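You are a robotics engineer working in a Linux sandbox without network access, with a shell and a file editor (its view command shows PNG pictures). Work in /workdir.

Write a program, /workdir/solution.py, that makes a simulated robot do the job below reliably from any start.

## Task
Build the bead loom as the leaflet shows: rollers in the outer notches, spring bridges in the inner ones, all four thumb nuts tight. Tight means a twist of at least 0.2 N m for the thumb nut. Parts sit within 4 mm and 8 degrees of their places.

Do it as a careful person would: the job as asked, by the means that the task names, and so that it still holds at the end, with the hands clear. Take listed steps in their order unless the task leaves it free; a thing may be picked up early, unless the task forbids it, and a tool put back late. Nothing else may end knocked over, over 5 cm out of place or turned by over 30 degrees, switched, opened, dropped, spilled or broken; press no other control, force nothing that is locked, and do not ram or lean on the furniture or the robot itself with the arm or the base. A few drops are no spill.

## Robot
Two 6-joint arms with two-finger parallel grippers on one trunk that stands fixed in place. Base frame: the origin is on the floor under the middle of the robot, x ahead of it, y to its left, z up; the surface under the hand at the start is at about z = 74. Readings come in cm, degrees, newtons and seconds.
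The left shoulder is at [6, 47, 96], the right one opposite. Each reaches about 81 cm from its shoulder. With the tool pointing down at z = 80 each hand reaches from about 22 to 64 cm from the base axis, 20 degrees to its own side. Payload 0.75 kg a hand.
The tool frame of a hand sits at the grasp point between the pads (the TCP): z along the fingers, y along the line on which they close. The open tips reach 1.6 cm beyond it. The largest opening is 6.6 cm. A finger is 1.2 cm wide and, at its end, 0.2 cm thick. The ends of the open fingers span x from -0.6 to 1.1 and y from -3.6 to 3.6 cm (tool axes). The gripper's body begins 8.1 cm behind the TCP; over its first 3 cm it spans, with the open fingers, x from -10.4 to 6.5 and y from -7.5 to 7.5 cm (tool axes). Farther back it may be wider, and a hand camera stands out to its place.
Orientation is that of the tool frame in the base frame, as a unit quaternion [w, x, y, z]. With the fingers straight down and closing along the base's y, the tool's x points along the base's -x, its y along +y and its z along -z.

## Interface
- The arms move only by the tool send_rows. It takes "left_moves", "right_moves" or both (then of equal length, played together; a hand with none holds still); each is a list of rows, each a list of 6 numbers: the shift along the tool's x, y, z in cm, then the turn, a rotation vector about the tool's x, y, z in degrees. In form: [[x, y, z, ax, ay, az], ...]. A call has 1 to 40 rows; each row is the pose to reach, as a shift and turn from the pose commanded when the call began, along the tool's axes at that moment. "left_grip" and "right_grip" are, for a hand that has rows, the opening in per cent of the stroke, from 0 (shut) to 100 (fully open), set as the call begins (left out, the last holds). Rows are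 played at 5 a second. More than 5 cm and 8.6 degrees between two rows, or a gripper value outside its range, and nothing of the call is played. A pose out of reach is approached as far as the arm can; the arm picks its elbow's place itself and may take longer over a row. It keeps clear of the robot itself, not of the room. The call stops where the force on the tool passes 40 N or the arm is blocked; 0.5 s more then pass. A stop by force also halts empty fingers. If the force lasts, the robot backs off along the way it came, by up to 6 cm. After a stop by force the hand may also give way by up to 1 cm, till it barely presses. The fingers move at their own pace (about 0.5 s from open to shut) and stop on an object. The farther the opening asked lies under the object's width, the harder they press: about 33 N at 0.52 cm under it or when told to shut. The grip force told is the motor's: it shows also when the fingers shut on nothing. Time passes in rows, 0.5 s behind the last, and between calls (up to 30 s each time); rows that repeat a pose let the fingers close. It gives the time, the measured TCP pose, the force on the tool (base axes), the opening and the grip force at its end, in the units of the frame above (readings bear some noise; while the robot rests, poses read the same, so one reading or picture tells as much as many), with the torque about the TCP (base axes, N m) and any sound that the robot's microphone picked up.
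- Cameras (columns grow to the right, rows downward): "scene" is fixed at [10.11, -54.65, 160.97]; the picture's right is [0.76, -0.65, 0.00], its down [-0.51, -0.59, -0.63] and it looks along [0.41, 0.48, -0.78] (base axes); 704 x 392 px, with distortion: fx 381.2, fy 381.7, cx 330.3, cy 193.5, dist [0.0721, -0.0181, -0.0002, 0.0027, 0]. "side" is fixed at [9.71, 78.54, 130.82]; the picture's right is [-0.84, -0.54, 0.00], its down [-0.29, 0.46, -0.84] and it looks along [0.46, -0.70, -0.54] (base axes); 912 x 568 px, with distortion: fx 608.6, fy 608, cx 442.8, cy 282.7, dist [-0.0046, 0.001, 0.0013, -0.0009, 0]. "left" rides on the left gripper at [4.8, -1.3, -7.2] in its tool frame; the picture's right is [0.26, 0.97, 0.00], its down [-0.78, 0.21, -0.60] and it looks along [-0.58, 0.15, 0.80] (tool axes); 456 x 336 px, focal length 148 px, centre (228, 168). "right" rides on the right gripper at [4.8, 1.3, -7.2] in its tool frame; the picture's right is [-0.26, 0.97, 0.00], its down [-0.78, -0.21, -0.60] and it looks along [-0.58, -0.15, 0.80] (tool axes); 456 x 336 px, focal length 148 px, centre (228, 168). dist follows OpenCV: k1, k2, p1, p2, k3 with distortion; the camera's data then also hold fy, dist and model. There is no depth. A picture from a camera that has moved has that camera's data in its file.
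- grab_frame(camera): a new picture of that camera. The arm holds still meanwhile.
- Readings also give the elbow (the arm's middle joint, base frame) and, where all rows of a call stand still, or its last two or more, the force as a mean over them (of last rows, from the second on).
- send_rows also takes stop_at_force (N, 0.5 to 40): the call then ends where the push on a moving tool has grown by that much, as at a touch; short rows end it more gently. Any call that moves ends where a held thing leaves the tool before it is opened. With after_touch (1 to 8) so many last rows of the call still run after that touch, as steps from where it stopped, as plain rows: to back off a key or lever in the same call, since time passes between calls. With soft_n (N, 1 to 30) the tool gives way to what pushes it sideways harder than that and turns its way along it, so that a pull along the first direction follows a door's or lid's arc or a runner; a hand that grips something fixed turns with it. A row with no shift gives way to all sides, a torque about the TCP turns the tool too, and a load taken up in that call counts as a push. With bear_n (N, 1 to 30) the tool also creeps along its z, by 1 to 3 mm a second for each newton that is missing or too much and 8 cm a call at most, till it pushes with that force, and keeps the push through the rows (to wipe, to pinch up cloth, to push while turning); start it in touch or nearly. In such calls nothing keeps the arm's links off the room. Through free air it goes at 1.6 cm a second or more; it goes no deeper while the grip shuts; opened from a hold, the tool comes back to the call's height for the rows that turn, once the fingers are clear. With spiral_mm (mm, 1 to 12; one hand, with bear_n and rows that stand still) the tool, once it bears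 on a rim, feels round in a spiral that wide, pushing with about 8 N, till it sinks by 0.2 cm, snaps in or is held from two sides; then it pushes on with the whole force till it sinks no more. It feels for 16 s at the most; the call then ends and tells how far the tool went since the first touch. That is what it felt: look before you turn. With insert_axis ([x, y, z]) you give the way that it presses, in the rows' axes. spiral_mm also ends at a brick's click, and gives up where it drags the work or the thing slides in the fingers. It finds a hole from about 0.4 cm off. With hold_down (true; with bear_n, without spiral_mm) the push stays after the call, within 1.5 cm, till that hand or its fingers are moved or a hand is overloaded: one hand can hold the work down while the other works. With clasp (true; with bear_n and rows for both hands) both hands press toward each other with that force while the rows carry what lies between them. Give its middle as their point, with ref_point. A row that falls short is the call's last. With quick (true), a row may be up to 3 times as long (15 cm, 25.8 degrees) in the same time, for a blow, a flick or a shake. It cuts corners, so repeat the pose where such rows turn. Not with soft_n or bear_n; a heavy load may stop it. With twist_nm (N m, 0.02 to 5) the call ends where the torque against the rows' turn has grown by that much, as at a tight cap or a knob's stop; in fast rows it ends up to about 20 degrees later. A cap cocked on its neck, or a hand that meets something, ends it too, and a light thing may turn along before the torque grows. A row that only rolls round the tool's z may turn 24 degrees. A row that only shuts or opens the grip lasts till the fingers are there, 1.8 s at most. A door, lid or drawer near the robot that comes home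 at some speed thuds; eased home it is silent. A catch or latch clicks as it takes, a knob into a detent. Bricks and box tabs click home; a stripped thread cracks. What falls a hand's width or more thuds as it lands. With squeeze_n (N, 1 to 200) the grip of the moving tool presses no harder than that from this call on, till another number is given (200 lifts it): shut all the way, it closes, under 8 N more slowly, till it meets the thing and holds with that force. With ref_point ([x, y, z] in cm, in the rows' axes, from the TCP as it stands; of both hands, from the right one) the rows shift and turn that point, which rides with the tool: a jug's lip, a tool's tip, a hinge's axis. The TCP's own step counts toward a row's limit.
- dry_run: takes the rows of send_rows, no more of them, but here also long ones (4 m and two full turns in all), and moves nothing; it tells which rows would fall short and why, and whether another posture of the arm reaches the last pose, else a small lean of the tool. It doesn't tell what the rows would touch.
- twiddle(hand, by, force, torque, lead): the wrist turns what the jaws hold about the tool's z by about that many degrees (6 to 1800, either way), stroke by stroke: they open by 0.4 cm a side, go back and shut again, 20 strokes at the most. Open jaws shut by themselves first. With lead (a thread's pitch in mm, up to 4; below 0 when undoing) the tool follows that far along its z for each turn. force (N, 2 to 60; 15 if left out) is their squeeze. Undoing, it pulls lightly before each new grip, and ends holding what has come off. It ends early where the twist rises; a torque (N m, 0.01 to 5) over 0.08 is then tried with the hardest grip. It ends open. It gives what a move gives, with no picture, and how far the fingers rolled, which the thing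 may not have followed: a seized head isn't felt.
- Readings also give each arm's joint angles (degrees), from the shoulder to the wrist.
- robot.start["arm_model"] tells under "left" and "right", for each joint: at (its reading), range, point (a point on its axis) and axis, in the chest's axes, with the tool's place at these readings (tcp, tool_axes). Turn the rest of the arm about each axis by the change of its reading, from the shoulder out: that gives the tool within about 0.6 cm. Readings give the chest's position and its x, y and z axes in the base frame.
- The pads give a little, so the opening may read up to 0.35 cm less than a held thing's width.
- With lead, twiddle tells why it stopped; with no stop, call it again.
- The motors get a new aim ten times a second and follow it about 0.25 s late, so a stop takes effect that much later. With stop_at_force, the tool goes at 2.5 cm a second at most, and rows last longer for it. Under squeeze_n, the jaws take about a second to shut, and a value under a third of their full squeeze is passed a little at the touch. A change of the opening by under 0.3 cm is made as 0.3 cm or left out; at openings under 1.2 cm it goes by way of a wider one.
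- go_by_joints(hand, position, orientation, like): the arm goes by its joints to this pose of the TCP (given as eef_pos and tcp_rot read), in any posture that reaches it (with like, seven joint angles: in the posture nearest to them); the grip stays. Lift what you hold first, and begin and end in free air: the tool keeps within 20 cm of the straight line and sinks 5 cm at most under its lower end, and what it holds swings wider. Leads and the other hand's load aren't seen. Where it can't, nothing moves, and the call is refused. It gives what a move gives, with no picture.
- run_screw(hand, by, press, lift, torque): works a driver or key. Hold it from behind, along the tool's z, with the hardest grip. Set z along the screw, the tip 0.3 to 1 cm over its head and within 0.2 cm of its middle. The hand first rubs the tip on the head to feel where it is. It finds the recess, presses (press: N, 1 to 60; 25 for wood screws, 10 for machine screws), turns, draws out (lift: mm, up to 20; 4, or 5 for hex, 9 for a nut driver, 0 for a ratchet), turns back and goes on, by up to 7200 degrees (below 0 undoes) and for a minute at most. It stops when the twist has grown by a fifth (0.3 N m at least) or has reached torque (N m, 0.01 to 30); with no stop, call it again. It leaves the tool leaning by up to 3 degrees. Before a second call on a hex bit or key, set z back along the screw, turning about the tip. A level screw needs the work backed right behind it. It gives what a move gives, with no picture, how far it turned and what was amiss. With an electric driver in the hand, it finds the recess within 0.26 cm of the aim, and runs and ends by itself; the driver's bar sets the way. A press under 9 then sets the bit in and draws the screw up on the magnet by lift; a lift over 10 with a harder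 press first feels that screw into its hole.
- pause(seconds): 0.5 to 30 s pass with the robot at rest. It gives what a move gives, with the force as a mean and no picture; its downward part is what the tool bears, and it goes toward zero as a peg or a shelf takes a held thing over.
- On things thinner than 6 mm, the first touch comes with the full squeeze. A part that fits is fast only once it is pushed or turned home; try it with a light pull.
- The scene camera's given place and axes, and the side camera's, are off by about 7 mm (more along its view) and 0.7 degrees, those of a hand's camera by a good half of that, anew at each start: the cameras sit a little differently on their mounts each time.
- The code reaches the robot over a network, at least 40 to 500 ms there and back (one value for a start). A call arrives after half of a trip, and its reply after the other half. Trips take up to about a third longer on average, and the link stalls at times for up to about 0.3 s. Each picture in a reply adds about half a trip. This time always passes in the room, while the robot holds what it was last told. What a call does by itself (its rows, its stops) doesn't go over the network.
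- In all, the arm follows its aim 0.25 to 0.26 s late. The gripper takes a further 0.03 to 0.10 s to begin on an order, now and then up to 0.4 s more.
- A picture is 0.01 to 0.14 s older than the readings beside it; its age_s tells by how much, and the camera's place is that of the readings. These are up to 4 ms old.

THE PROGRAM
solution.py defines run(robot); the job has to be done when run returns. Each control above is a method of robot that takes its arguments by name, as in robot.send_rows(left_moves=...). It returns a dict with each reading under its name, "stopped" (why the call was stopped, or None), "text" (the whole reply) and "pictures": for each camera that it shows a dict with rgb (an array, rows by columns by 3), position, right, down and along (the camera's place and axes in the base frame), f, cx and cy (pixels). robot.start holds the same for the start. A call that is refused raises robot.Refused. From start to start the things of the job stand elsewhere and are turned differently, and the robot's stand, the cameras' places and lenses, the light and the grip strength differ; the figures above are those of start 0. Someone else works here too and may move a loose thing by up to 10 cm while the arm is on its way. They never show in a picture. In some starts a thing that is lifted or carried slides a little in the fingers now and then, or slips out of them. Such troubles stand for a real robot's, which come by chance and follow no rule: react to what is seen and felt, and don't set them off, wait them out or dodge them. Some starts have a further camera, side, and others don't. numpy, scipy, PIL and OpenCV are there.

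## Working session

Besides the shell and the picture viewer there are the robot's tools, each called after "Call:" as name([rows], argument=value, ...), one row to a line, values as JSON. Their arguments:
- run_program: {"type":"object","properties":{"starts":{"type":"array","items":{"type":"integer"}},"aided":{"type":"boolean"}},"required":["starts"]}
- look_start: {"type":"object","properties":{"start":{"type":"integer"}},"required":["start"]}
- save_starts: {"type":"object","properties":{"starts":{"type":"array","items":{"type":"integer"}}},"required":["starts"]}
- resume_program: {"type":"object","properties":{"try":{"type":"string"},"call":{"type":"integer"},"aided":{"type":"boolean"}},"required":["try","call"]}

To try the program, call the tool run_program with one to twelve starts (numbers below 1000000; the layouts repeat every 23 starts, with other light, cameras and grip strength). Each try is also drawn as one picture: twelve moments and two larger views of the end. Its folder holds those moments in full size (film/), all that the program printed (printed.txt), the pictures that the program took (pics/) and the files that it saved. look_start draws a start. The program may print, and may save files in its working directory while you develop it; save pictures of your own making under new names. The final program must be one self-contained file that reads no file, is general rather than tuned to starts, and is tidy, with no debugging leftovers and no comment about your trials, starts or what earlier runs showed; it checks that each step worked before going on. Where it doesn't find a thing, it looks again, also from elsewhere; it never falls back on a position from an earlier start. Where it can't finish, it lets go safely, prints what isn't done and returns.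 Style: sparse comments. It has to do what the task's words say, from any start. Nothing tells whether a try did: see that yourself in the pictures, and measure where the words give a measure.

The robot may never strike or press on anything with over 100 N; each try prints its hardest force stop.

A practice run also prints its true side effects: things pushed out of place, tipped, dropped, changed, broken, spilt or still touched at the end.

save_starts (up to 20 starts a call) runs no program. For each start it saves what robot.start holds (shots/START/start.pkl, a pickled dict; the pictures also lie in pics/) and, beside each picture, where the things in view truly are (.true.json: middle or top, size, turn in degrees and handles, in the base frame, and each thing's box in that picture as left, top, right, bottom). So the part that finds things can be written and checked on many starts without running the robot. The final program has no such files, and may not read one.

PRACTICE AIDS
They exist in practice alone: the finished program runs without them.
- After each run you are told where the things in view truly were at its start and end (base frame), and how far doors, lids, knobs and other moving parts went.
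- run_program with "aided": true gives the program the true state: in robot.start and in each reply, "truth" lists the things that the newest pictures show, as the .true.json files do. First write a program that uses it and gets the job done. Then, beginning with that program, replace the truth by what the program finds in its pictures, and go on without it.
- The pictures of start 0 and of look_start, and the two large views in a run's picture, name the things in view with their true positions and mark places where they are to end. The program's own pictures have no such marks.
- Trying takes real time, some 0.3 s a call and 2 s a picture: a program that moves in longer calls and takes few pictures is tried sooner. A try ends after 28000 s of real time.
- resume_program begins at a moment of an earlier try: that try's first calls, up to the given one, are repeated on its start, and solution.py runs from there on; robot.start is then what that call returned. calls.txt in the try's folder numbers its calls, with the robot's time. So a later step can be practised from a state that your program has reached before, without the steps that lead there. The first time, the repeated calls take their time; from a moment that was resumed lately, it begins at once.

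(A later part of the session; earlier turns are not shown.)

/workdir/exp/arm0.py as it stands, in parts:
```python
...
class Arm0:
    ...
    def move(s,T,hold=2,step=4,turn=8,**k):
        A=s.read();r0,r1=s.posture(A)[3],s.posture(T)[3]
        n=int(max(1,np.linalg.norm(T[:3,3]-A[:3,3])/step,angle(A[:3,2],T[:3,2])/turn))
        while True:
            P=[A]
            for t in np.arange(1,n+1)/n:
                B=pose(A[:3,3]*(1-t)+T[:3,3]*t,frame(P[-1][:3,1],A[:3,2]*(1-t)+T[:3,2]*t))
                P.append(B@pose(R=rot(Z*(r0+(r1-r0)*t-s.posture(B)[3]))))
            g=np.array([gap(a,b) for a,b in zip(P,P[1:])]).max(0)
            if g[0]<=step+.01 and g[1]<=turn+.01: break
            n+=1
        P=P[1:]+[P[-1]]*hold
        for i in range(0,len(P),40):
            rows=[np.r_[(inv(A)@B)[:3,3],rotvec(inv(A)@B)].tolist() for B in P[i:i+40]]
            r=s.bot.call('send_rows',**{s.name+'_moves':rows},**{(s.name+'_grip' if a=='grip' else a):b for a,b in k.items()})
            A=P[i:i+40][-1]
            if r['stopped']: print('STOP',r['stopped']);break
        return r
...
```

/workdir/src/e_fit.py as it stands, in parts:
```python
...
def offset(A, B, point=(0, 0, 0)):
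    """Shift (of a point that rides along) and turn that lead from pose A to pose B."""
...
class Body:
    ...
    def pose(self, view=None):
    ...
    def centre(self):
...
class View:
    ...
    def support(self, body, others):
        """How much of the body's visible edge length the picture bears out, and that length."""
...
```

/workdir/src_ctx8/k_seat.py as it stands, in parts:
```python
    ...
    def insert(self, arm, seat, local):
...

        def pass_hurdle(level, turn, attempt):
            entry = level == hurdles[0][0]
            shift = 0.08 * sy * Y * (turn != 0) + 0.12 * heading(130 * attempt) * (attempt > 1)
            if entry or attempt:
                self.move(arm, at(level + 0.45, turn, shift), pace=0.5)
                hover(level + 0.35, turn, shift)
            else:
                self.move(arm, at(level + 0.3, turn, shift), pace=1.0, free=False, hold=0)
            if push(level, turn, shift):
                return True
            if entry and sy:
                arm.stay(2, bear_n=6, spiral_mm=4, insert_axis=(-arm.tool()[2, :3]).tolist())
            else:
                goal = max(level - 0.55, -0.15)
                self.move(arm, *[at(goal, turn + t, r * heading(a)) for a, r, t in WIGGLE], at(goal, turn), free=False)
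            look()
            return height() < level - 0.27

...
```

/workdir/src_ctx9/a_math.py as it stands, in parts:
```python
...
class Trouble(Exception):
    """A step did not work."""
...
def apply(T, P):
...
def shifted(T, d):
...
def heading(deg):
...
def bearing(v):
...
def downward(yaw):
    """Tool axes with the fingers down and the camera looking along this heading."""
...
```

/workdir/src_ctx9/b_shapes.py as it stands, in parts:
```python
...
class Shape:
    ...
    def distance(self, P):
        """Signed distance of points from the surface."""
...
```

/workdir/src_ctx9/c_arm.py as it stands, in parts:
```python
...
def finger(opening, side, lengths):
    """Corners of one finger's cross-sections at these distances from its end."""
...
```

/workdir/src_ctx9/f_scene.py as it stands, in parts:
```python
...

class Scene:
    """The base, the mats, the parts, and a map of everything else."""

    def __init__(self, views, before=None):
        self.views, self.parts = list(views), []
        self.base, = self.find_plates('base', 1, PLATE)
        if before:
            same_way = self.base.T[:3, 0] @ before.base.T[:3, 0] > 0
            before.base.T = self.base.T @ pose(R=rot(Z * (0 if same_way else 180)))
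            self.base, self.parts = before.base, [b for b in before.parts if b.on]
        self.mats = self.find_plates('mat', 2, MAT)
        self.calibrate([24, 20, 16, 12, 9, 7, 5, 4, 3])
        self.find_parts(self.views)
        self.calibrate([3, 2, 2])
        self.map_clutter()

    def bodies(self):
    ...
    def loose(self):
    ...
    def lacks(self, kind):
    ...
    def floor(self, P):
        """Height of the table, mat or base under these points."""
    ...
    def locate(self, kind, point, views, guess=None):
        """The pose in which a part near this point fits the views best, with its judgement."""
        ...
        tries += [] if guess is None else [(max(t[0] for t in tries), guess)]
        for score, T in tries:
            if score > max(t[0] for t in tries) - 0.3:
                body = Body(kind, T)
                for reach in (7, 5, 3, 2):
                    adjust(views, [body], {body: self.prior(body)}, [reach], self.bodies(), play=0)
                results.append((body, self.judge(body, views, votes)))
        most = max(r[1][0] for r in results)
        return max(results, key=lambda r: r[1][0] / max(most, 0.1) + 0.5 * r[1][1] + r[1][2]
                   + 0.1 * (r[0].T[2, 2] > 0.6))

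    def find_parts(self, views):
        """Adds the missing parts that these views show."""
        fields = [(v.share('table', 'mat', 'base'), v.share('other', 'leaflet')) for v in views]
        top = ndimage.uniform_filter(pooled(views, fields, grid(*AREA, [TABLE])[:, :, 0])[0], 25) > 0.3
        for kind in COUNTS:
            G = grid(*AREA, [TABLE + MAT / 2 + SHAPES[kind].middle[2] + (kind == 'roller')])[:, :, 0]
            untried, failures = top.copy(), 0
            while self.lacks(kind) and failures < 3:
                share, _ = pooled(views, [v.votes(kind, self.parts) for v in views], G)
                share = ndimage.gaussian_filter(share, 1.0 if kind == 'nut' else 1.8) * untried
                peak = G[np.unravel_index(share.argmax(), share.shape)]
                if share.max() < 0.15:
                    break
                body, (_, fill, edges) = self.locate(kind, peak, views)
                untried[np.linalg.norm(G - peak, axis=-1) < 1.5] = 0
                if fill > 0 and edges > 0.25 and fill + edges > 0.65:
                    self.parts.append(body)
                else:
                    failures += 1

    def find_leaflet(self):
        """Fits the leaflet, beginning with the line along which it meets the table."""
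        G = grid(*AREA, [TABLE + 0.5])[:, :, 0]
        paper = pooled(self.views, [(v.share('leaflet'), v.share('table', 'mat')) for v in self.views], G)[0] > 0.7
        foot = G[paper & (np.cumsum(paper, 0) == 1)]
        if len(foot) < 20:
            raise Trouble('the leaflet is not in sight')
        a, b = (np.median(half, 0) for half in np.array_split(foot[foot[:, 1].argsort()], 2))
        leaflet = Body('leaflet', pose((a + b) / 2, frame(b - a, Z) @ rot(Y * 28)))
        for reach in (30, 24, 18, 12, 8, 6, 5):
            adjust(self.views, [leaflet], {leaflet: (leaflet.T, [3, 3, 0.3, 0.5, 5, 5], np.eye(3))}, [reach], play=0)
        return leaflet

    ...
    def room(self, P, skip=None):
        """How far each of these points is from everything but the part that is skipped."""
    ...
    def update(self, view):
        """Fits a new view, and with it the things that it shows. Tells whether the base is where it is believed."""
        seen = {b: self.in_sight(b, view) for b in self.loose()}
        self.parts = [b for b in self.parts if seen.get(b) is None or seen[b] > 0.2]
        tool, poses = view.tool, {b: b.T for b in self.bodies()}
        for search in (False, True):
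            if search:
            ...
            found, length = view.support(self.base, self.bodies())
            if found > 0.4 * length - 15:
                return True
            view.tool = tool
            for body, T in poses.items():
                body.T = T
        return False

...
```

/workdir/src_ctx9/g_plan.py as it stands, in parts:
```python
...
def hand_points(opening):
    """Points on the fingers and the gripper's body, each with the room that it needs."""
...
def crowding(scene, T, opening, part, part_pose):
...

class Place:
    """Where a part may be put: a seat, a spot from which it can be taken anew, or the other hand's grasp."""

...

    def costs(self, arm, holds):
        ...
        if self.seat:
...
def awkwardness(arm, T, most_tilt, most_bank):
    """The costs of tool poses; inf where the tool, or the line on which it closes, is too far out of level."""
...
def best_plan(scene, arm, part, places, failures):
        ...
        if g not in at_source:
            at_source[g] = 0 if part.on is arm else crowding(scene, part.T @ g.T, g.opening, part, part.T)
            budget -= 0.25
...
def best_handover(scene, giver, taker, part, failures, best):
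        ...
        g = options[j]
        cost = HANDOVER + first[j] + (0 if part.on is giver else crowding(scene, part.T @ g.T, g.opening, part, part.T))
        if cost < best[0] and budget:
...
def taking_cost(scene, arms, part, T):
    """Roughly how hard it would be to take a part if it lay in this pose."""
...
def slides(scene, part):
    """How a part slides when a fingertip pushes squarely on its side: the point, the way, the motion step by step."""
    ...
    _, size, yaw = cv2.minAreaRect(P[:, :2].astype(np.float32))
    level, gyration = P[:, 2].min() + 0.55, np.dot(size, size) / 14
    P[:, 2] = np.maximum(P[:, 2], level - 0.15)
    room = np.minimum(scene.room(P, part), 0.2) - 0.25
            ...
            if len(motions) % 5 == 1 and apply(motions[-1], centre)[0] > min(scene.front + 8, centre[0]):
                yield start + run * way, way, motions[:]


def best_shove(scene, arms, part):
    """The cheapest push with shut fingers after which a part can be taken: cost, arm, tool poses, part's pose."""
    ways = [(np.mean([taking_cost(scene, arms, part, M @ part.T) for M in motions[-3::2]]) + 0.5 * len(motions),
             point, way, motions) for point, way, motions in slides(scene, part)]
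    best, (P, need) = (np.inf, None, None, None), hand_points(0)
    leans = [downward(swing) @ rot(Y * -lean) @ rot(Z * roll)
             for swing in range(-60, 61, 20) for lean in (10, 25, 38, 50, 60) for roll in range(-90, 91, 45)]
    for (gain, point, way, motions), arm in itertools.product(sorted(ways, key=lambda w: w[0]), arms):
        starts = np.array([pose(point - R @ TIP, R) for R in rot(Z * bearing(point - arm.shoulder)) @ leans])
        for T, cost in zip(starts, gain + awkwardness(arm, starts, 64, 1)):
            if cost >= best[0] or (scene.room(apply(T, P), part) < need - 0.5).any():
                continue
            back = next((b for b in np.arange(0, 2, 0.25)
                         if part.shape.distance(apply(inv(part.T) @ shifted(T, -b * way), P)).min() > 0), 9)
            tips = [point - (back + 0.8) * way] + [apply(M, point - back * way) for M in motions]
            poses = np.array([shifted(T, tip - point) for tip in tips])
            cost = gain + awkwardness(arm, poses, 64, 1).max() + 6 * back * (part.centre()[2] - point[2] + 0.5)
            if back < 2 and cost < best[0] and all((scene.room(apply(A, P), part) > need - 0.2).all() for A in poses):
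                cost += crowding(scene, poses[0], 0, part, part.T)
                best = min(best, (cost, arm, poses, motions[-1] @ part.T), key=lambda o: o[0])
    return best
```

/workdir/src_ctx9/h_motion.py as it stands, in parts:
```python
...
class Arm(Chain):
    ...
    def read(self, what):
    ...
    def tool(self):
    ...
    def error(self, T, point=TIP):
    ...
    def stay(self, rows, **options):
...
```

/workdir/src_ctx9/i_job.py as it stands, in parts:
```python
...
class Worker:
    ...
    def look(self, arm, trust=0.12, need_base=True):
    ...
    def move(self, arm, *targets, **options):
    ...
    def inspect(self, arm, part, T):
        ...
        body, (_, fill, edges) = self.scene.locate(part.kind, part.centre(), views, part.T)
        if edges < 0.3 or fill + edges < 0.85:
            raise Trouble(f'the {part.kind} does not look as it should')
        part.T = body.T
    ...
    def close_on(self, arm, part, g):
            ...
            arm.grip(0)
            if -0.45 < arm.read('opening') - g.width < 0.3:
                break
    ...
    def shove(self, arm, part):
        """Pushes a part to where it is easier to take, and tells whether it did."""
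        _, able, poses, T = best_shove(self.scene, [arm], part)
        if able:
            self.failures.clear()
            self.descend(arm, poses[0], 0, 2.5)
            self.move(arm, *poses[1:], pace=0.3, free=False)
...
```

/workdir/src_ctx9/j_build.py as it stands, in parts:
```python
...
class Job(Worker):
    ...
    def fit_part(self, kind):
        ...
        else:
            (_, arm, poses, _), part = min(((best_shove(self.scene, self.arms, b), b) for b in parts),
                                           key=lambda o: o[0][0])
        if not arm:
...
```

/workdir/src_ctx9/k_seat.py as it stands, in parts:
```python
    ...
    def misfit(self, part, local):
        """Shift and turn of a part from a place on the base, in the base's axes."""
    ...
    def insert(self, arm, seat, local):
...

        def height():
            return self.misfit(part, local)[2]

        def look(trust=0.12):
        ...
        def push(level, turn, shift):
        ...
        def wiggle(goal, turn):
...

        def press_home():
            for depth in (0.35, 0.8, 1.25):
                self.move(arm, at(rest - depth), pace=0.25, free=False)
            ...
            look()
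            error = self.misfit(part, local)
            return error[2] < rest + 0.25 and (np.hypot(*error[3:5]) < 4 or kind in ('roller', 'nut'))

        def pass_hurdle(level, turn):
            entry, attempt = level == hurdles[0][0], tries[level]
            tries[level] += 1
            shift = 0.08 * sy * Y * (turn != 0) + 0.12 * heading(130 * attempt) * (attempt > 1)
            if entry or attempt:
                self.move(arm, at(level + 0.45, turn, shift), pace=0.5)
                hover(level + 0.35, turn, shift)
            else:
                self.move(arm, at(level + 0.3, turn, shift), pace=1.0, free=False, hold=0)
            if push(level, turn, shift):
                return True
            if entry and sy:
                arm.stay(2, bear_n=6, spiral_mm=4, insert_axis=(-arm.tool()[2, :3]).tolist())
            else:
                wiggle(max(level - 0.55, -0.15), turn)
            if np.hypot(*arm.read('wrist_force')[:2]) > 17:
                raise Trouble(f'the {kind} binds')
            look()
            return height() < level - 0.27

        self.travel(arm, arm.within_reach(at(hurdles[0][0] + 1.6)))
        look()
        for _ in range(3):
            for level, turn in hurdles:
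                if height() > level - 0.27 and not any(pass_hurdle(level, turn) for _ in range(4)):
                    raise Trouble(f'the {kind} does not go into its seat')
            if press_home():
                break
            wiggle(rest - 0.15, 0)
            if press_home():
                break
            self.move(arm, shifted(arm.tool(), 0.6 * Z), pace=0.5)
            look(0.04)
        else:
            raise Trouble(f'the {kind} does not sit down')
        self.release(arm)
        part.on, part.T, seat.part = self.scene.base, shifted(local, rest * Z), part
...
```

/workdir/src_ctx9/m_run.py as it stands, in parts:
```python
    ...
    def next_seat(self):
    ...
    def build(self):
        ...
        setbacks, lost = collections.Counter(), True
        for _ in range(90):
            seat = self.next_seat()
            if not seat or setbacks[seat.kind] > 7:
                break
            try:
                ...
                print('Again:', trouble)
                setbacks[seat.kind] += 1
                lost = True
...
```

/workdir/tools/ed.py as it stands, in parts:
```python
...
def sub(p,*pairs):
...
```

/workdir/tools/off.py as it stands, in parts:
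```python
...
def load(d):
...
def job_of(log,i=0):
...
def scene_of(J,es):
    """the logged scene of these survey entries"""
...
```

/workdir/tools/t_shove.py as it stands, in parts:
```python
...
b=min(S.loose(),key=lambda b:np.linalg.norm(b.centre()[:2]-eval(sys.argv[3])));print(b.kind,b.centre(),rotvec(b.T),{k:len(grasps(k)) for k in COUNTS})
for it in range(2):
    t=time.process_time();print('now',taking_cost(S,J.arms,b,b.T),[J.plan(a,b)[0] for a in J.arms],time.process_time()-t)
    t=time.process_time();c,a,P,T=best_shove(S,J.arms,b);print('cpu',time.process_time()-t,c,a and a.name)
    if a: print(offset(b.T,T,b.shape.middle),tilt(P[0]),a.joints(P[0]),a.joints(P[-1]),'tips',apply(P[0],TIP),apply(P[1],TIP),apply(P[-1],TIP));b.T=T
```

```bash
cd /workdir; cat > tools/e2.py <<'E'
from ed import *
sub('src/k_seat.py',
('''        def height():
            return self.misfit(part, local)[2]
''','''        def height():
            return self.misfit(part, local)[2] + 0.7 * part.shape.high[0] * max(abs(part.pose()[2, 0]) - 0.04, 0)
'''),
('''        def press_home():
''','''        def seek():
            arm.stay(2, bear_n=6, spiral_mm=4, insert_axis=(-arm.tool()[2, :3]).tolist())

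        def press_home(spare):
'''),
('''            error = self.misfit(part, local)
            return error[2] < rest + 0.25 and (np.hypot(*error[3:5]) < 4 or kind in ('roller', 'nut'))
''','''            error = self.misfit(part, local)
            return error[2] < rest + spare and (np.hypot(*error[3:5]) < 4 or kind in ('roller', 'nut'))

        def sit_down():
            # A bar tends to rest just over its seat, where the stud's thread ends.
            if press_home(0.12 if kind == 'bar' else 0.25):
                return True
            if kind == 'bar' and height() < 0.7:
                seek()
            else:
                wiggle(rest - 0.15, 0)
            return press_home(0.27)
'''),
('''            shift = 0.08 * sy * Y * (turn != 0) + 0.12 * heading(130 * attempt) * (attempt > 1)
''','''            shift = 0.12 * heading(130 * attempt) if attempt > 1 else 0.08 * sy * Y * attempt * (turn != 0)
'''),
('''            if push(level, turn, shift):
                return True
            if entry and sy:
                arm.stay(2, bear_n=6, spiral_mm=4, insert_axis=(-arm.tool()[2, :3]).tolist())
            else:
                wiggle(max(level - 0.55, -0.15), turn)
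            if np.hypot(*arm.read('wrist_force')[:2]) > 17:
                raise Trouble(f'the {kind} binds')
            look()
            return height() < level - 0.27
''','''            if push(level, turn, shift):
                return
            if not (entry and sy):
                wiggle(max(level - 0.55, -0.15), turn)
                look()
            if sy and turn <= 0 and -0.27 < height() - level < 0.35:
                seek()
            if np.hypot(*arm.read('wrist_force')[:2]) > 17:
                raise Trouble(f'the {kind} binds')
            look()
'''),
('''        for _ in range(3):
            for level, turn in hurdles:
                if height() > level - 0.27 and not any(pass_hurdle(level, turn) for _ in range(4)):
                    raise Trouble(f'the {kind} does not go into its seat')
            if press_home():
                break
            wiggle(rest - 0.15, 0)
            if press_home():
                break
            self.move(arm, shifted(arm.tool(), 0.6 * Z), pace=0.5)
            look(0.04)
        else:
            raise Trouble(f'the {kind} does not sit down')
''','''        while True:
            level, turn = next((h for h in hurdles if height() > h[0] - 0.27), (0, 0))
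            if tries[level] > 3:
                raise Trouble(f'the {kind} does not go into its seat')
            if level:
                pass_hurdle(level, turn, tries[level])
            elif sit_down():
                break
            else:
                self.move(arm, shifted(arm.tool(), 0.6 * Z), pace=0.5)
                look(0.04)
            tries[level] += 1
'''),
('''        def pass_hurdle(level, turn):
            entry, attempt = level == hurdles[0][0], tries[level]
            tries[level] += 1
''','''        def pass_hurdle(level, turn, attempt):
            entry = level == hurdles[0][0]
'''))
sub('src/g_plan.py',
('''class Place:
''','''def grasp_crowding(scene, part, g):
    """The cost of the things around a grasp, with those that the closing fingers would meet."""
    if part.on:
        return 0
    tips = np.vstack([finger(opening, s, (0, 0.3)) for s in SIGNS for opening in np.arange(g.width, g.opening, 0.3)])
    cost = crowding(scene, part.T @ g.T, g.opening, part, part.T)
    return cost + (cost < np.inf and 300 * max(0.05 - scene.room(apply(part.T @ g.T, tips), part).min(), 0))


class Place:
'''),
("0 if part.on is arm else crowding(scene, part.T @ g.T, g.opening, part, part.T)","grasp_crowding(scene, part, g)"),
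("(0 if part.on is giver else crowding(scene, part.T @ g.T, g.opening, part, part.T))","grasp_crowding(scene, part, g)"),
('''    level, gyration = P[:, 2].min() + 0.55, np.dot(size, size) / 14
''','''    level, top, gyration = P[:, 2].min() + 0.55, P[:, 2].max(), np.dot(size, size) / 14
'''),
('''                yield start + run * way, way, motions[:]
''','''                step = scene.floor(start + np.outer(run - np.arange(3), way)).max()
                yield start + run * way + max(min(step + 0.3, top - 0.5) - level, 0) * Z, way, motions[:]
'''))
sub('src/i_job.py',
("- g.width < 0.3:","- g.width < 0.18:"),
("        if edges < 0.3 or fill + edges < 0.85:\n","        if not borne_out(fill - 0.2, edges):\n"))
sub('src/f_scene.py',
('''class Scene:
''','''def borne_out(fill, edges):
    return edges > 0.68 or fill > -0.1 and edges > 0.27 and fill + edges > 0.65


class Scene:
'''),
('''        self.find_parts(self.views)
''','''        self.find_parts(self.views)
        self.find_again(before.loose() if before else [])
'''),
("                if fill > 0 and edges > 0.25 and fill + edges > 0.65:\n","                if borne_out(fill, edges):\n"),
('''    def find_leaflet(self):
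''','''    def find_again(self, parts):
        """Looks for the parts that are still missing where they were seen last."""
        for part in parts:
            if self.lacks(part.kind) and self.room(part.centre()[None])[0] > 0.2:
                body, (_, fill, edges) = self.locate(part.kind, part.centre(), self.views, part.T)
                if borne_out(fill + 0.2, edges + 0.05):
                    self.parts.append(body)

    def find_leaflet(self):
'''),
("key=lambda r: r[1][0] / max(most, 0.1) +","key=lambda r: max(r[1][0], 0) / max(most, 0.5) +"),
('''        self.parts = [b for b in self.parts if seen.get(b) is None or seen[b] > 0.2]
''',''),
('''            if found > 0.4 * length - 15:
                return True
''','''            if found > 0.4 * length - 15:
                self.parts = [b for b in self.parts if seen.get(b) is None or seen[b] > 0.2
                              or np.dot(view.support(b, self.bodies()), (1, -0.5)) > -5]
                return True
'''))
sub('src/m_run.py',
('''        for _ in range(90):
            seat = self.next_seat()
            if not seat or setbacks[seat.kind] > 7:
''','''        for _ in range(130):
            seat, progress = self.next_seat(), sum(bool(s.part) + s.tight for s in self.seats)
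            if not seat or setbacks[progress] > 6:
'''),
("setbacks[seat.kind] += 1","setbacks[progress] += 1"))
E
cd tools; python3 e2.py; python3 t_shove.py 018_start100 1 71,-32; cat t_survey.py
```

```text
cheek [ 71.6  -31.7   74.75] [75.81 59.21 58.63] {'cheek': 3384, 'roller': 1350, 'bridge': 2496, 'bar': 3132, 'nut': 4104}
now 200.10396883510734 [inf, inf] 0.5588845829999993
cpu 3.6163862819999997 178.5599391616664 right
[  2.03  -1.76  -0.    -0.     0.   -59.65] 38.00000000007335 [ 21.69 -24.28  57.61 -37.17  26.37 -34.93] [ 18.25 -10.53  29.   -22.47  37.86 -53.93] tips [ 68.42 -28.74  75.1 ] [ 69.2  -28.93  75.1 ] [ 74.81 -29.98  75.1 ]
now 146.76410409829364 [inf, inf] 0.8126970389999997
cpu 4.624453953 186.78854785923153 right
[  2.28   0.41  -0.    -0.     0.   -15.51] 38.00000000007335 [ 20.19 -19.87  49.61 -43.75  41.86 122.23] [ 20.68 -10.72  30.56 -37.57  49.68 113.69] tips [ 69.09 -34.1   74.37] [ 69.85 -33.88  74.37] [ 72.16 -32.44  74.37]
"""redo the surveys of logs with the present code; compare with truth.  t_survey.py run [k..]"""
from off import *
def surveys(log):
    es=[e for e in log if e.get('survey')];return [es[i:i+20] for i in range(0,len(es),20)]
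def check(S,truth):
    tr=[t for t in truth if t['name'] in KIND];tb=[t for t in tr if t['name']=='loom base'];d=(S.base.centre()-tb[0]['centre'])*[1,1,0] if tb else 0;out=[];left=[t for t in tr if t['name']!='loom base']
    for b in S.parts:
        c=[t for t in left if KIND[t['name']]==b.kind];t=min(c,key=lambda t:np.linalg.norm(b.centre()-d-t['centre'])) if c else None;e=np.linalg.norm(b.centre()-d-t['centre']) if t else 99
        if e<2.5:
            left.remove(t);tl=angle(b.T[:3,2],Z);tt=t['tilt']
            if b.kind=='bar': tl,tt=min(tl,180-tl),min(tt,180-tt)
            if e>1.0 or abs(b.centre()[2]-t['centre'][2])>.35 or b.kind!='roller' and abs(tl-tt)>10: out.append('%s%s e%.1f t%.0f(%.0f)'%(b.kind,b.centre().round(1),e,tl,tt))
        elif not(b.kind=='nut' and len(tr)>=16): out.append('PHANTOM %s%s'%(b.kind,b.centre().round()))
    return out+['MISSED %s%s t%d'%(KIND[t['name']],t['centre'],t['tilt']) for t in left]
def redo(log,es):
    J=job_of(log);B=scene_of(J,es);views=B.views;prev=[e for e in log if e.get('survey') and e['n']<es[0]['n']]
    for a in J.arms: a.slack=[e for e in prev if e['cam']==a.name][-1]['slack'] if prev else 0*a.slack
    for v in views: v.tool=v.arm.true(v.reading)
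    J.scene=Scene(views,B if prev else None);return J
def alltruth(es):
    out=[]
    for e in es:
        for t in e['truth'] or []:
            if not any(t['name']==o['name'] and np.linalg.norm(np.subtract(t['centre'],o['centre']))<.5 for o in out): out.append(t)
    return out
if __name__=='__main__':
    for a in sys.argv[1:]:
        d,_,ks=a.partition(':');log=load('../runs/'+d);SS=surveys(log)
        for k in map(int,ks.split(',')) if ks else range(len(SS)):
            t=time.time();J=redo(log,SS[k]);print(d,k,SS[k][-1]['n'],len(J.scene.parts),'%.0fs'%(time.time()-t),np.max([gap(v.tool,v.arm.true(v.reading)) for v in J.scene.views],0).round(2),check(J.scene,alltruth(SS[k])),flush=True)
```

```bash
cd /workdir/tools; cat > t_sl2.py <<'E'
from off import *
log=load('../runs/'+sys.argv[1]);J=job_of(log);k=int(sys.argv[2]);es=[e for e in log if e.get('survey')][20*k:20*k+20];scene=S=scene_of(J,es)
part=b=min(S.loose(),key=lambda b:np.linalg.norm(b.centre()[:2]-eval(sys.argv[3])));S.parts=[p for p in S.parts if p is b or p.kind!=b.kind]
arm=J.arms[1];P,need=hand_points(0)
leans = [downward(swing) @ rot(Y * -lean) @ rot(Z * roll) for swing in range(-60, 61, 20) for lean in (10, 25, 38, 50, 60) for roll in range(-90, 91, 45)]
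for point,way,motions in slides(S,b):
    tc=[taking_cost(S,J.arms,b,M@b.T) for M in motions[-3::2]]
    if np.mean(tc)>150: continue
    why=collections.Counter();starts = np.array([pose(point - R @ TIP, R) for R in rot(Z * bearing(point - arm.shoulder)) @ leans]);bc=np.inf
    for T, cost in zip(starts, awkwardness(arm, starts, 64, 1)):
        if cost==np.inf: why['reach']+=1;continue
        if (scene.room(apply(T, P), part) < need - 0.5).any(): why['room0']+=1;continue
        back = next((b for b in np.arange(0, 2, 0.25) if part.shape.distance(apply(inv(part.T) @ shifted(T, -b * way), P)).min() > 0), 9)
        tips = [point - (back + 0.8) * way] + [apply(M, point - back * way) for M in motions];poses = np.array([shifted(T, tip - point) for tip in tips]);c=awkwardness(arm, poses, 64, 1).max()
        if back>2: why['back']+=1
        elif c==np.inf: why['reach2']+=1
        elif not all((scene.room(apply(A, P), part) > need - 0.2).all() for A in poses): why['room']+=1
        else: c+=crowding(scene, poses[0], 0, part, part.T);why['ok' if c<np.inf else 'crowd']+=1;bc=min(bc,c)
    print(point.round(1),'%.0f'%bearing(way),offset(b.T,motions[-1]@b.T,b.shape.middle)[[0,1,5]].round(1),np.round(tc),dict(why),round(bc,0))
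E
python3 t_sl2.py 018_start100 1 71,-32
```

```text
[ 69.2 -34.7  74.4] 76 [  0.7   1.5 -28.2] [154. 129.] {'reach': 71, 'back': 2, 'room': 12, 'room0': 90} inf
[ 69.2 -34.7  74.4] 76 [  2.1   2.5 -56.4] [62. 66.] {'reach': 71, 'back': 2, 'reach2': 3, 'room0': 90, 'room': 9} inf
[ 69.2 -34.7  74.4] 76 [  3.7   2.7 -84.5] [54. 60.] {'reach': 71, 'back': 2, 'reach2': 10, 'room0': 90, 'room': 2} inf
[ 70.1 -34.9  74.4] 76 [  2.2   4.  -31. ] [63. 66.] {'reach': 76, 'reach2': 5, 'room0': 88, 'back': 1, 'room': 5} inf
[ 70.1 -34.9  74.4] 76 [  4.    5.5 -46.5] [64. 62.] {'reach': 76, 'reach2': 5, 'room0': 88, 'back': 1, 'room': 5} inf
[ 70.8 -35.1  74.4] 76 [ 1.2  4.9 -0. ] [149. 103.] {'reach': 93, 'room0': 73, 'reach2': 4, 'back': 2, 'room': 3} inf
[ 69.4 -29.   75.1] -14 [  2.1  -3.1 -89.5] [149. 145.] {'reach': 91, 'reach2': 29, 'room0': 48, 'room': 7} inf
[ 68.4 -33.1  75.1] -14 [ 3.4  1.8 89.5] [67. 59.] {'reach': 68, 'reach2': 28, 'room0': 79} inf
```

```bash
cd /workdir; cat > tools/e3.py <<'E'
from ed import *
s=open('src/g_plan.py').read()
a=s.index('def best_shove')
s=s[:a]+'''def best_shove(scene, arms, part):
    """The cheapest push with a fingertip after which a part can be taken: cost, arm, opening, poses, part's pose."""
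    ways = [(np.mean([taking_cost(scene, arms, part, M @ part.T) for M in motions[-3::2]]) + 0.5 * len(motions),
             point, way, motions) for point, way, motions in slides(scene, part)]
    leans = [downward(swing) @ rot(Y * -lean) @ rot(Z * roll)
             for swing in range(-60, 61, 15) for lean in (10, 20, 30, 40, 50, 60) for roll in range(-150, 151, 30)]
    best, tips = (np.inf, None, None, None, None), [(0, TIP)] + [(OPEN, TIP + s * OPEN / 2 * Y) for s in SIGNS]
    ways.sort(key=lambda w: w[0])
    for (gain, point, way, motions), arm, (opening, tip) in itertools.product(ways, arms, tips):
        (P, need), gain = hand_points(opening), gain + opening
        starts = np.array([pose(point - R @ tip, R) for R in rot(Z * bearing(point - arm.shoulder)) @ leans])
        ends = pose(apply(motions[-1], point) - point) @ starts
        for T, cost in zip(starts, gain + awkwardness(arm, ends, 64, 1)):
            if cost >= best[0] or (scene.room(apply(T, P), part) < need - 0.3).any():
                continue
            back = next((b for b in np.arange(0, 2, 0.25)
                         if part.shape.distance(apply(inv(part.T) @ shifted(T, -b * way), P)).min() > 0), 9)
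            path = [point - (back + 0.6) * way] + [apply(M, point - back * way) for M in motions]
            poses = np.array([shifted(T, p - point) for p in path])
            cost = gain + awkwardness(arm, poses, 64, 1).max() + 6 * back * (part.centre()[2] - point[2] + 1)
            if back < 2 and cost < best[0] and all(
                    (scene.room(apply(A, P), part) > need - 0.2).all()
                    and part.shape.distance(apply(inv(M @ part.T) @ A, P[P[:, 1] * tip[1] <= 0])).min() > opening / 5 - 1
                    for A, M in zip(poses[1:], motions)):
                cost += crowding(scene, poses[0], opening, part, part.T)
                best = min(best, (cost, arm, opening, poses, motions[-1] @ part.T), key=lambda o: o[0])
    return best
'''
open('src/g_plan.py','w').write(s)
sub('src/i_job.py',("_, able, poses, T = best","_, able, opening, poses, T = best"),("poses[0], 0, 2.5)","poses[0], opening, 2.5)"))
sub('src/j_build.py',('''(_, arm, poses, _), part = min(((best_shove(self.scene, self.arms, b), b) for b in parts),
''','''(_, arm, _, poses, _), part = min(((best_shove(self.scene, self.arms, b), b) for b in parts),
   '''))
sub('tools/t_shove.py',("c,a,P,T=best_shove","c,a,op,P,T=best_shove"),("a and a.name)","a and a.name,op)"),("for it in","S.parts=[p for p in S.parts if p is b or p.kind!=b.kind or p.on]\nfor it in"))
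E
cd tools; python3 e3.py; python3 t_shove.py 018_start100 1 71,-32;python3 t_shove.py 017_start77 1 71,-32;python3 t_shove.py 018_start100 2 76,-35
```

```text
cheek [ 71.6  -31.7   74.75] [75.81 59.21 58.63] {'cheek': 3384, 'roller': 1350, 'bridge': 2496, 'bar': 3132, 'nut': 4104}
now 200.10396883510734 [inf, inf] 0.5919345389999995
cpu 9.472321753 170.0911874035549 right 0
[  0.71   1.51  -0.    -0.     0.   -28.18] 20.00000000015743 [  14.82  -14.29   31.77  -17.25   60.18 -154.21] [  18.62  -12.72   28.59  -17.78   62.82 -150.82] tips [ 68.76 -36.25  74.37] [ 68.91 -35.66  74.37] [ 68.07 -32.41  74.37]
now 129.40217730619827 [inf, np.float64(141.52968722602083)] 0.8978918389999997
cpu 3.6523238639999995 79.37950085566168 right 0
[  1.34   0.99  -0.     0.     0.   -28.18] 20.00000000015743 [ 13.12 -20.11  41.69   0.29  48.42  -0.78] [ 16.15 -13.31  27.91  -1.    55.42   2.83] tips [ 68.   -32.49  75.1 ] [ 68.4  -32.04  75.1 ] [ 69.34 -28.98  75.1 ]
cheek [ 71.59 -31.67  74.73] [75.52 58.64 59.  ] {'cheek': 3384, 'roller': 1350, 'bridge': 2496, 'bar': 3132, 'nut': 4104}
now 192.6749058715755 [inf, inf] 0.5747983379999999
cpu 9.090326515000001 170.76085455136973 right 0
[  0.72   1.51  -0.     0.     0.   -28.17] 20.00000000015743 [  14.84  -14.31   31.8   -17.25   60.18 -154.21] [  18.63  -12.72   28.57  -17.78   62.84 -150.83] tips [ 68.75 -36.21  74.36] [ 68.9  -35.63  74.36] [ 68.06 -32.37  74.36]
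now 131.01126534749665 [inf, np.float64(138.7138651448752)] 1.1692418080000007
cpu 6.384142023999999 107.04773877548296 right 0
[ 1.36  1.87 -0.   -0.   -0.   15.49] 30.000000000099238 [ 16.5  -20.02  46.39 -25.49  41.04 110.46] [ 17.42 -10.63  27.08 -22.02  50.46 105.98] tips [ 69.54 -34.19  74.36] [ 69.94 -33.74  74.36] [ 72.35 -32.37  74.36]
cheek [ 77.26 -33.64  74.82] [89.27 13.23 11.36] {'cheek': 3384, 'roller': 1350, 'bridge': 2496, 'bar': 3132, 'nut': 4104}
now 176.21134504892382 [inf, inf] 0.49109844999999996
cpu 12.401806578 231.63854094305418 right 6.6
[  1.67   0.13  -0.    -0.     0.   -28.07] 50.000000000048075 [ 17.69 -18.99  50.41 -57.34  18.99 -50.31] [ 18.8   -9.98  31.47 -40.4   26.35 -68.06] tips [ 74.54 -31.69  76.58] [ 75.12 -31.52  76.58] [ 77.54 -29.55  76.58]
now 163.82412902906492 [inf, inf] 0.4896737739999999
cpu 10.754023622999998 267.9848411972739 right 6.6
[-0.01 -1.39 -0.    0.    0.   29.78] 60.00000000003308 [ 19.44  -6.41  28.71 -63.59  20.59 -16.9 ] [ 17.09 -14.71  46.35 -90.8   16.36  10.59] tips [ 79.5  -28.62  77.25] [ 79.37 -29.2   77.25] [ 77.35 -31.76  77.25]
```

```bash
cd /workdir && wc -l src/*.py exp/dev.py && cat build.sh
```

```text
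    82 src/a_math.py
   123 src/b_shapes.py
    78 src/c_arm.py
    56 src/d_net.py
   334 src/e_fit.py
   280 src/f_scene.py
   269 src/g_plan.py
   162 src/h_motion.py
   225 src/i_job.py
   249 src/j_build.py
   127 src/k_seat.py
    67 src/l_nut.py
    92 src/m_run.py
   141 exp/dev.py
  2285 total
#!/bin/bash
# build.sh [extra files]: solution.py = src + weights + extras
cd /workdir
{ cat src/[a-y]_*.py; printf '\n\n# the segmenter'"'"'s weights\nWEIGHTS = """\n'; fold -w 120 ${NET:-nets/net.txt}; printf '\n"""\n'; for f in "$@"; do cat $f; done; } > solution.py
python3 -c "compile(open('solution.py').read(),'s','exec')" && wc -c solution.py
```

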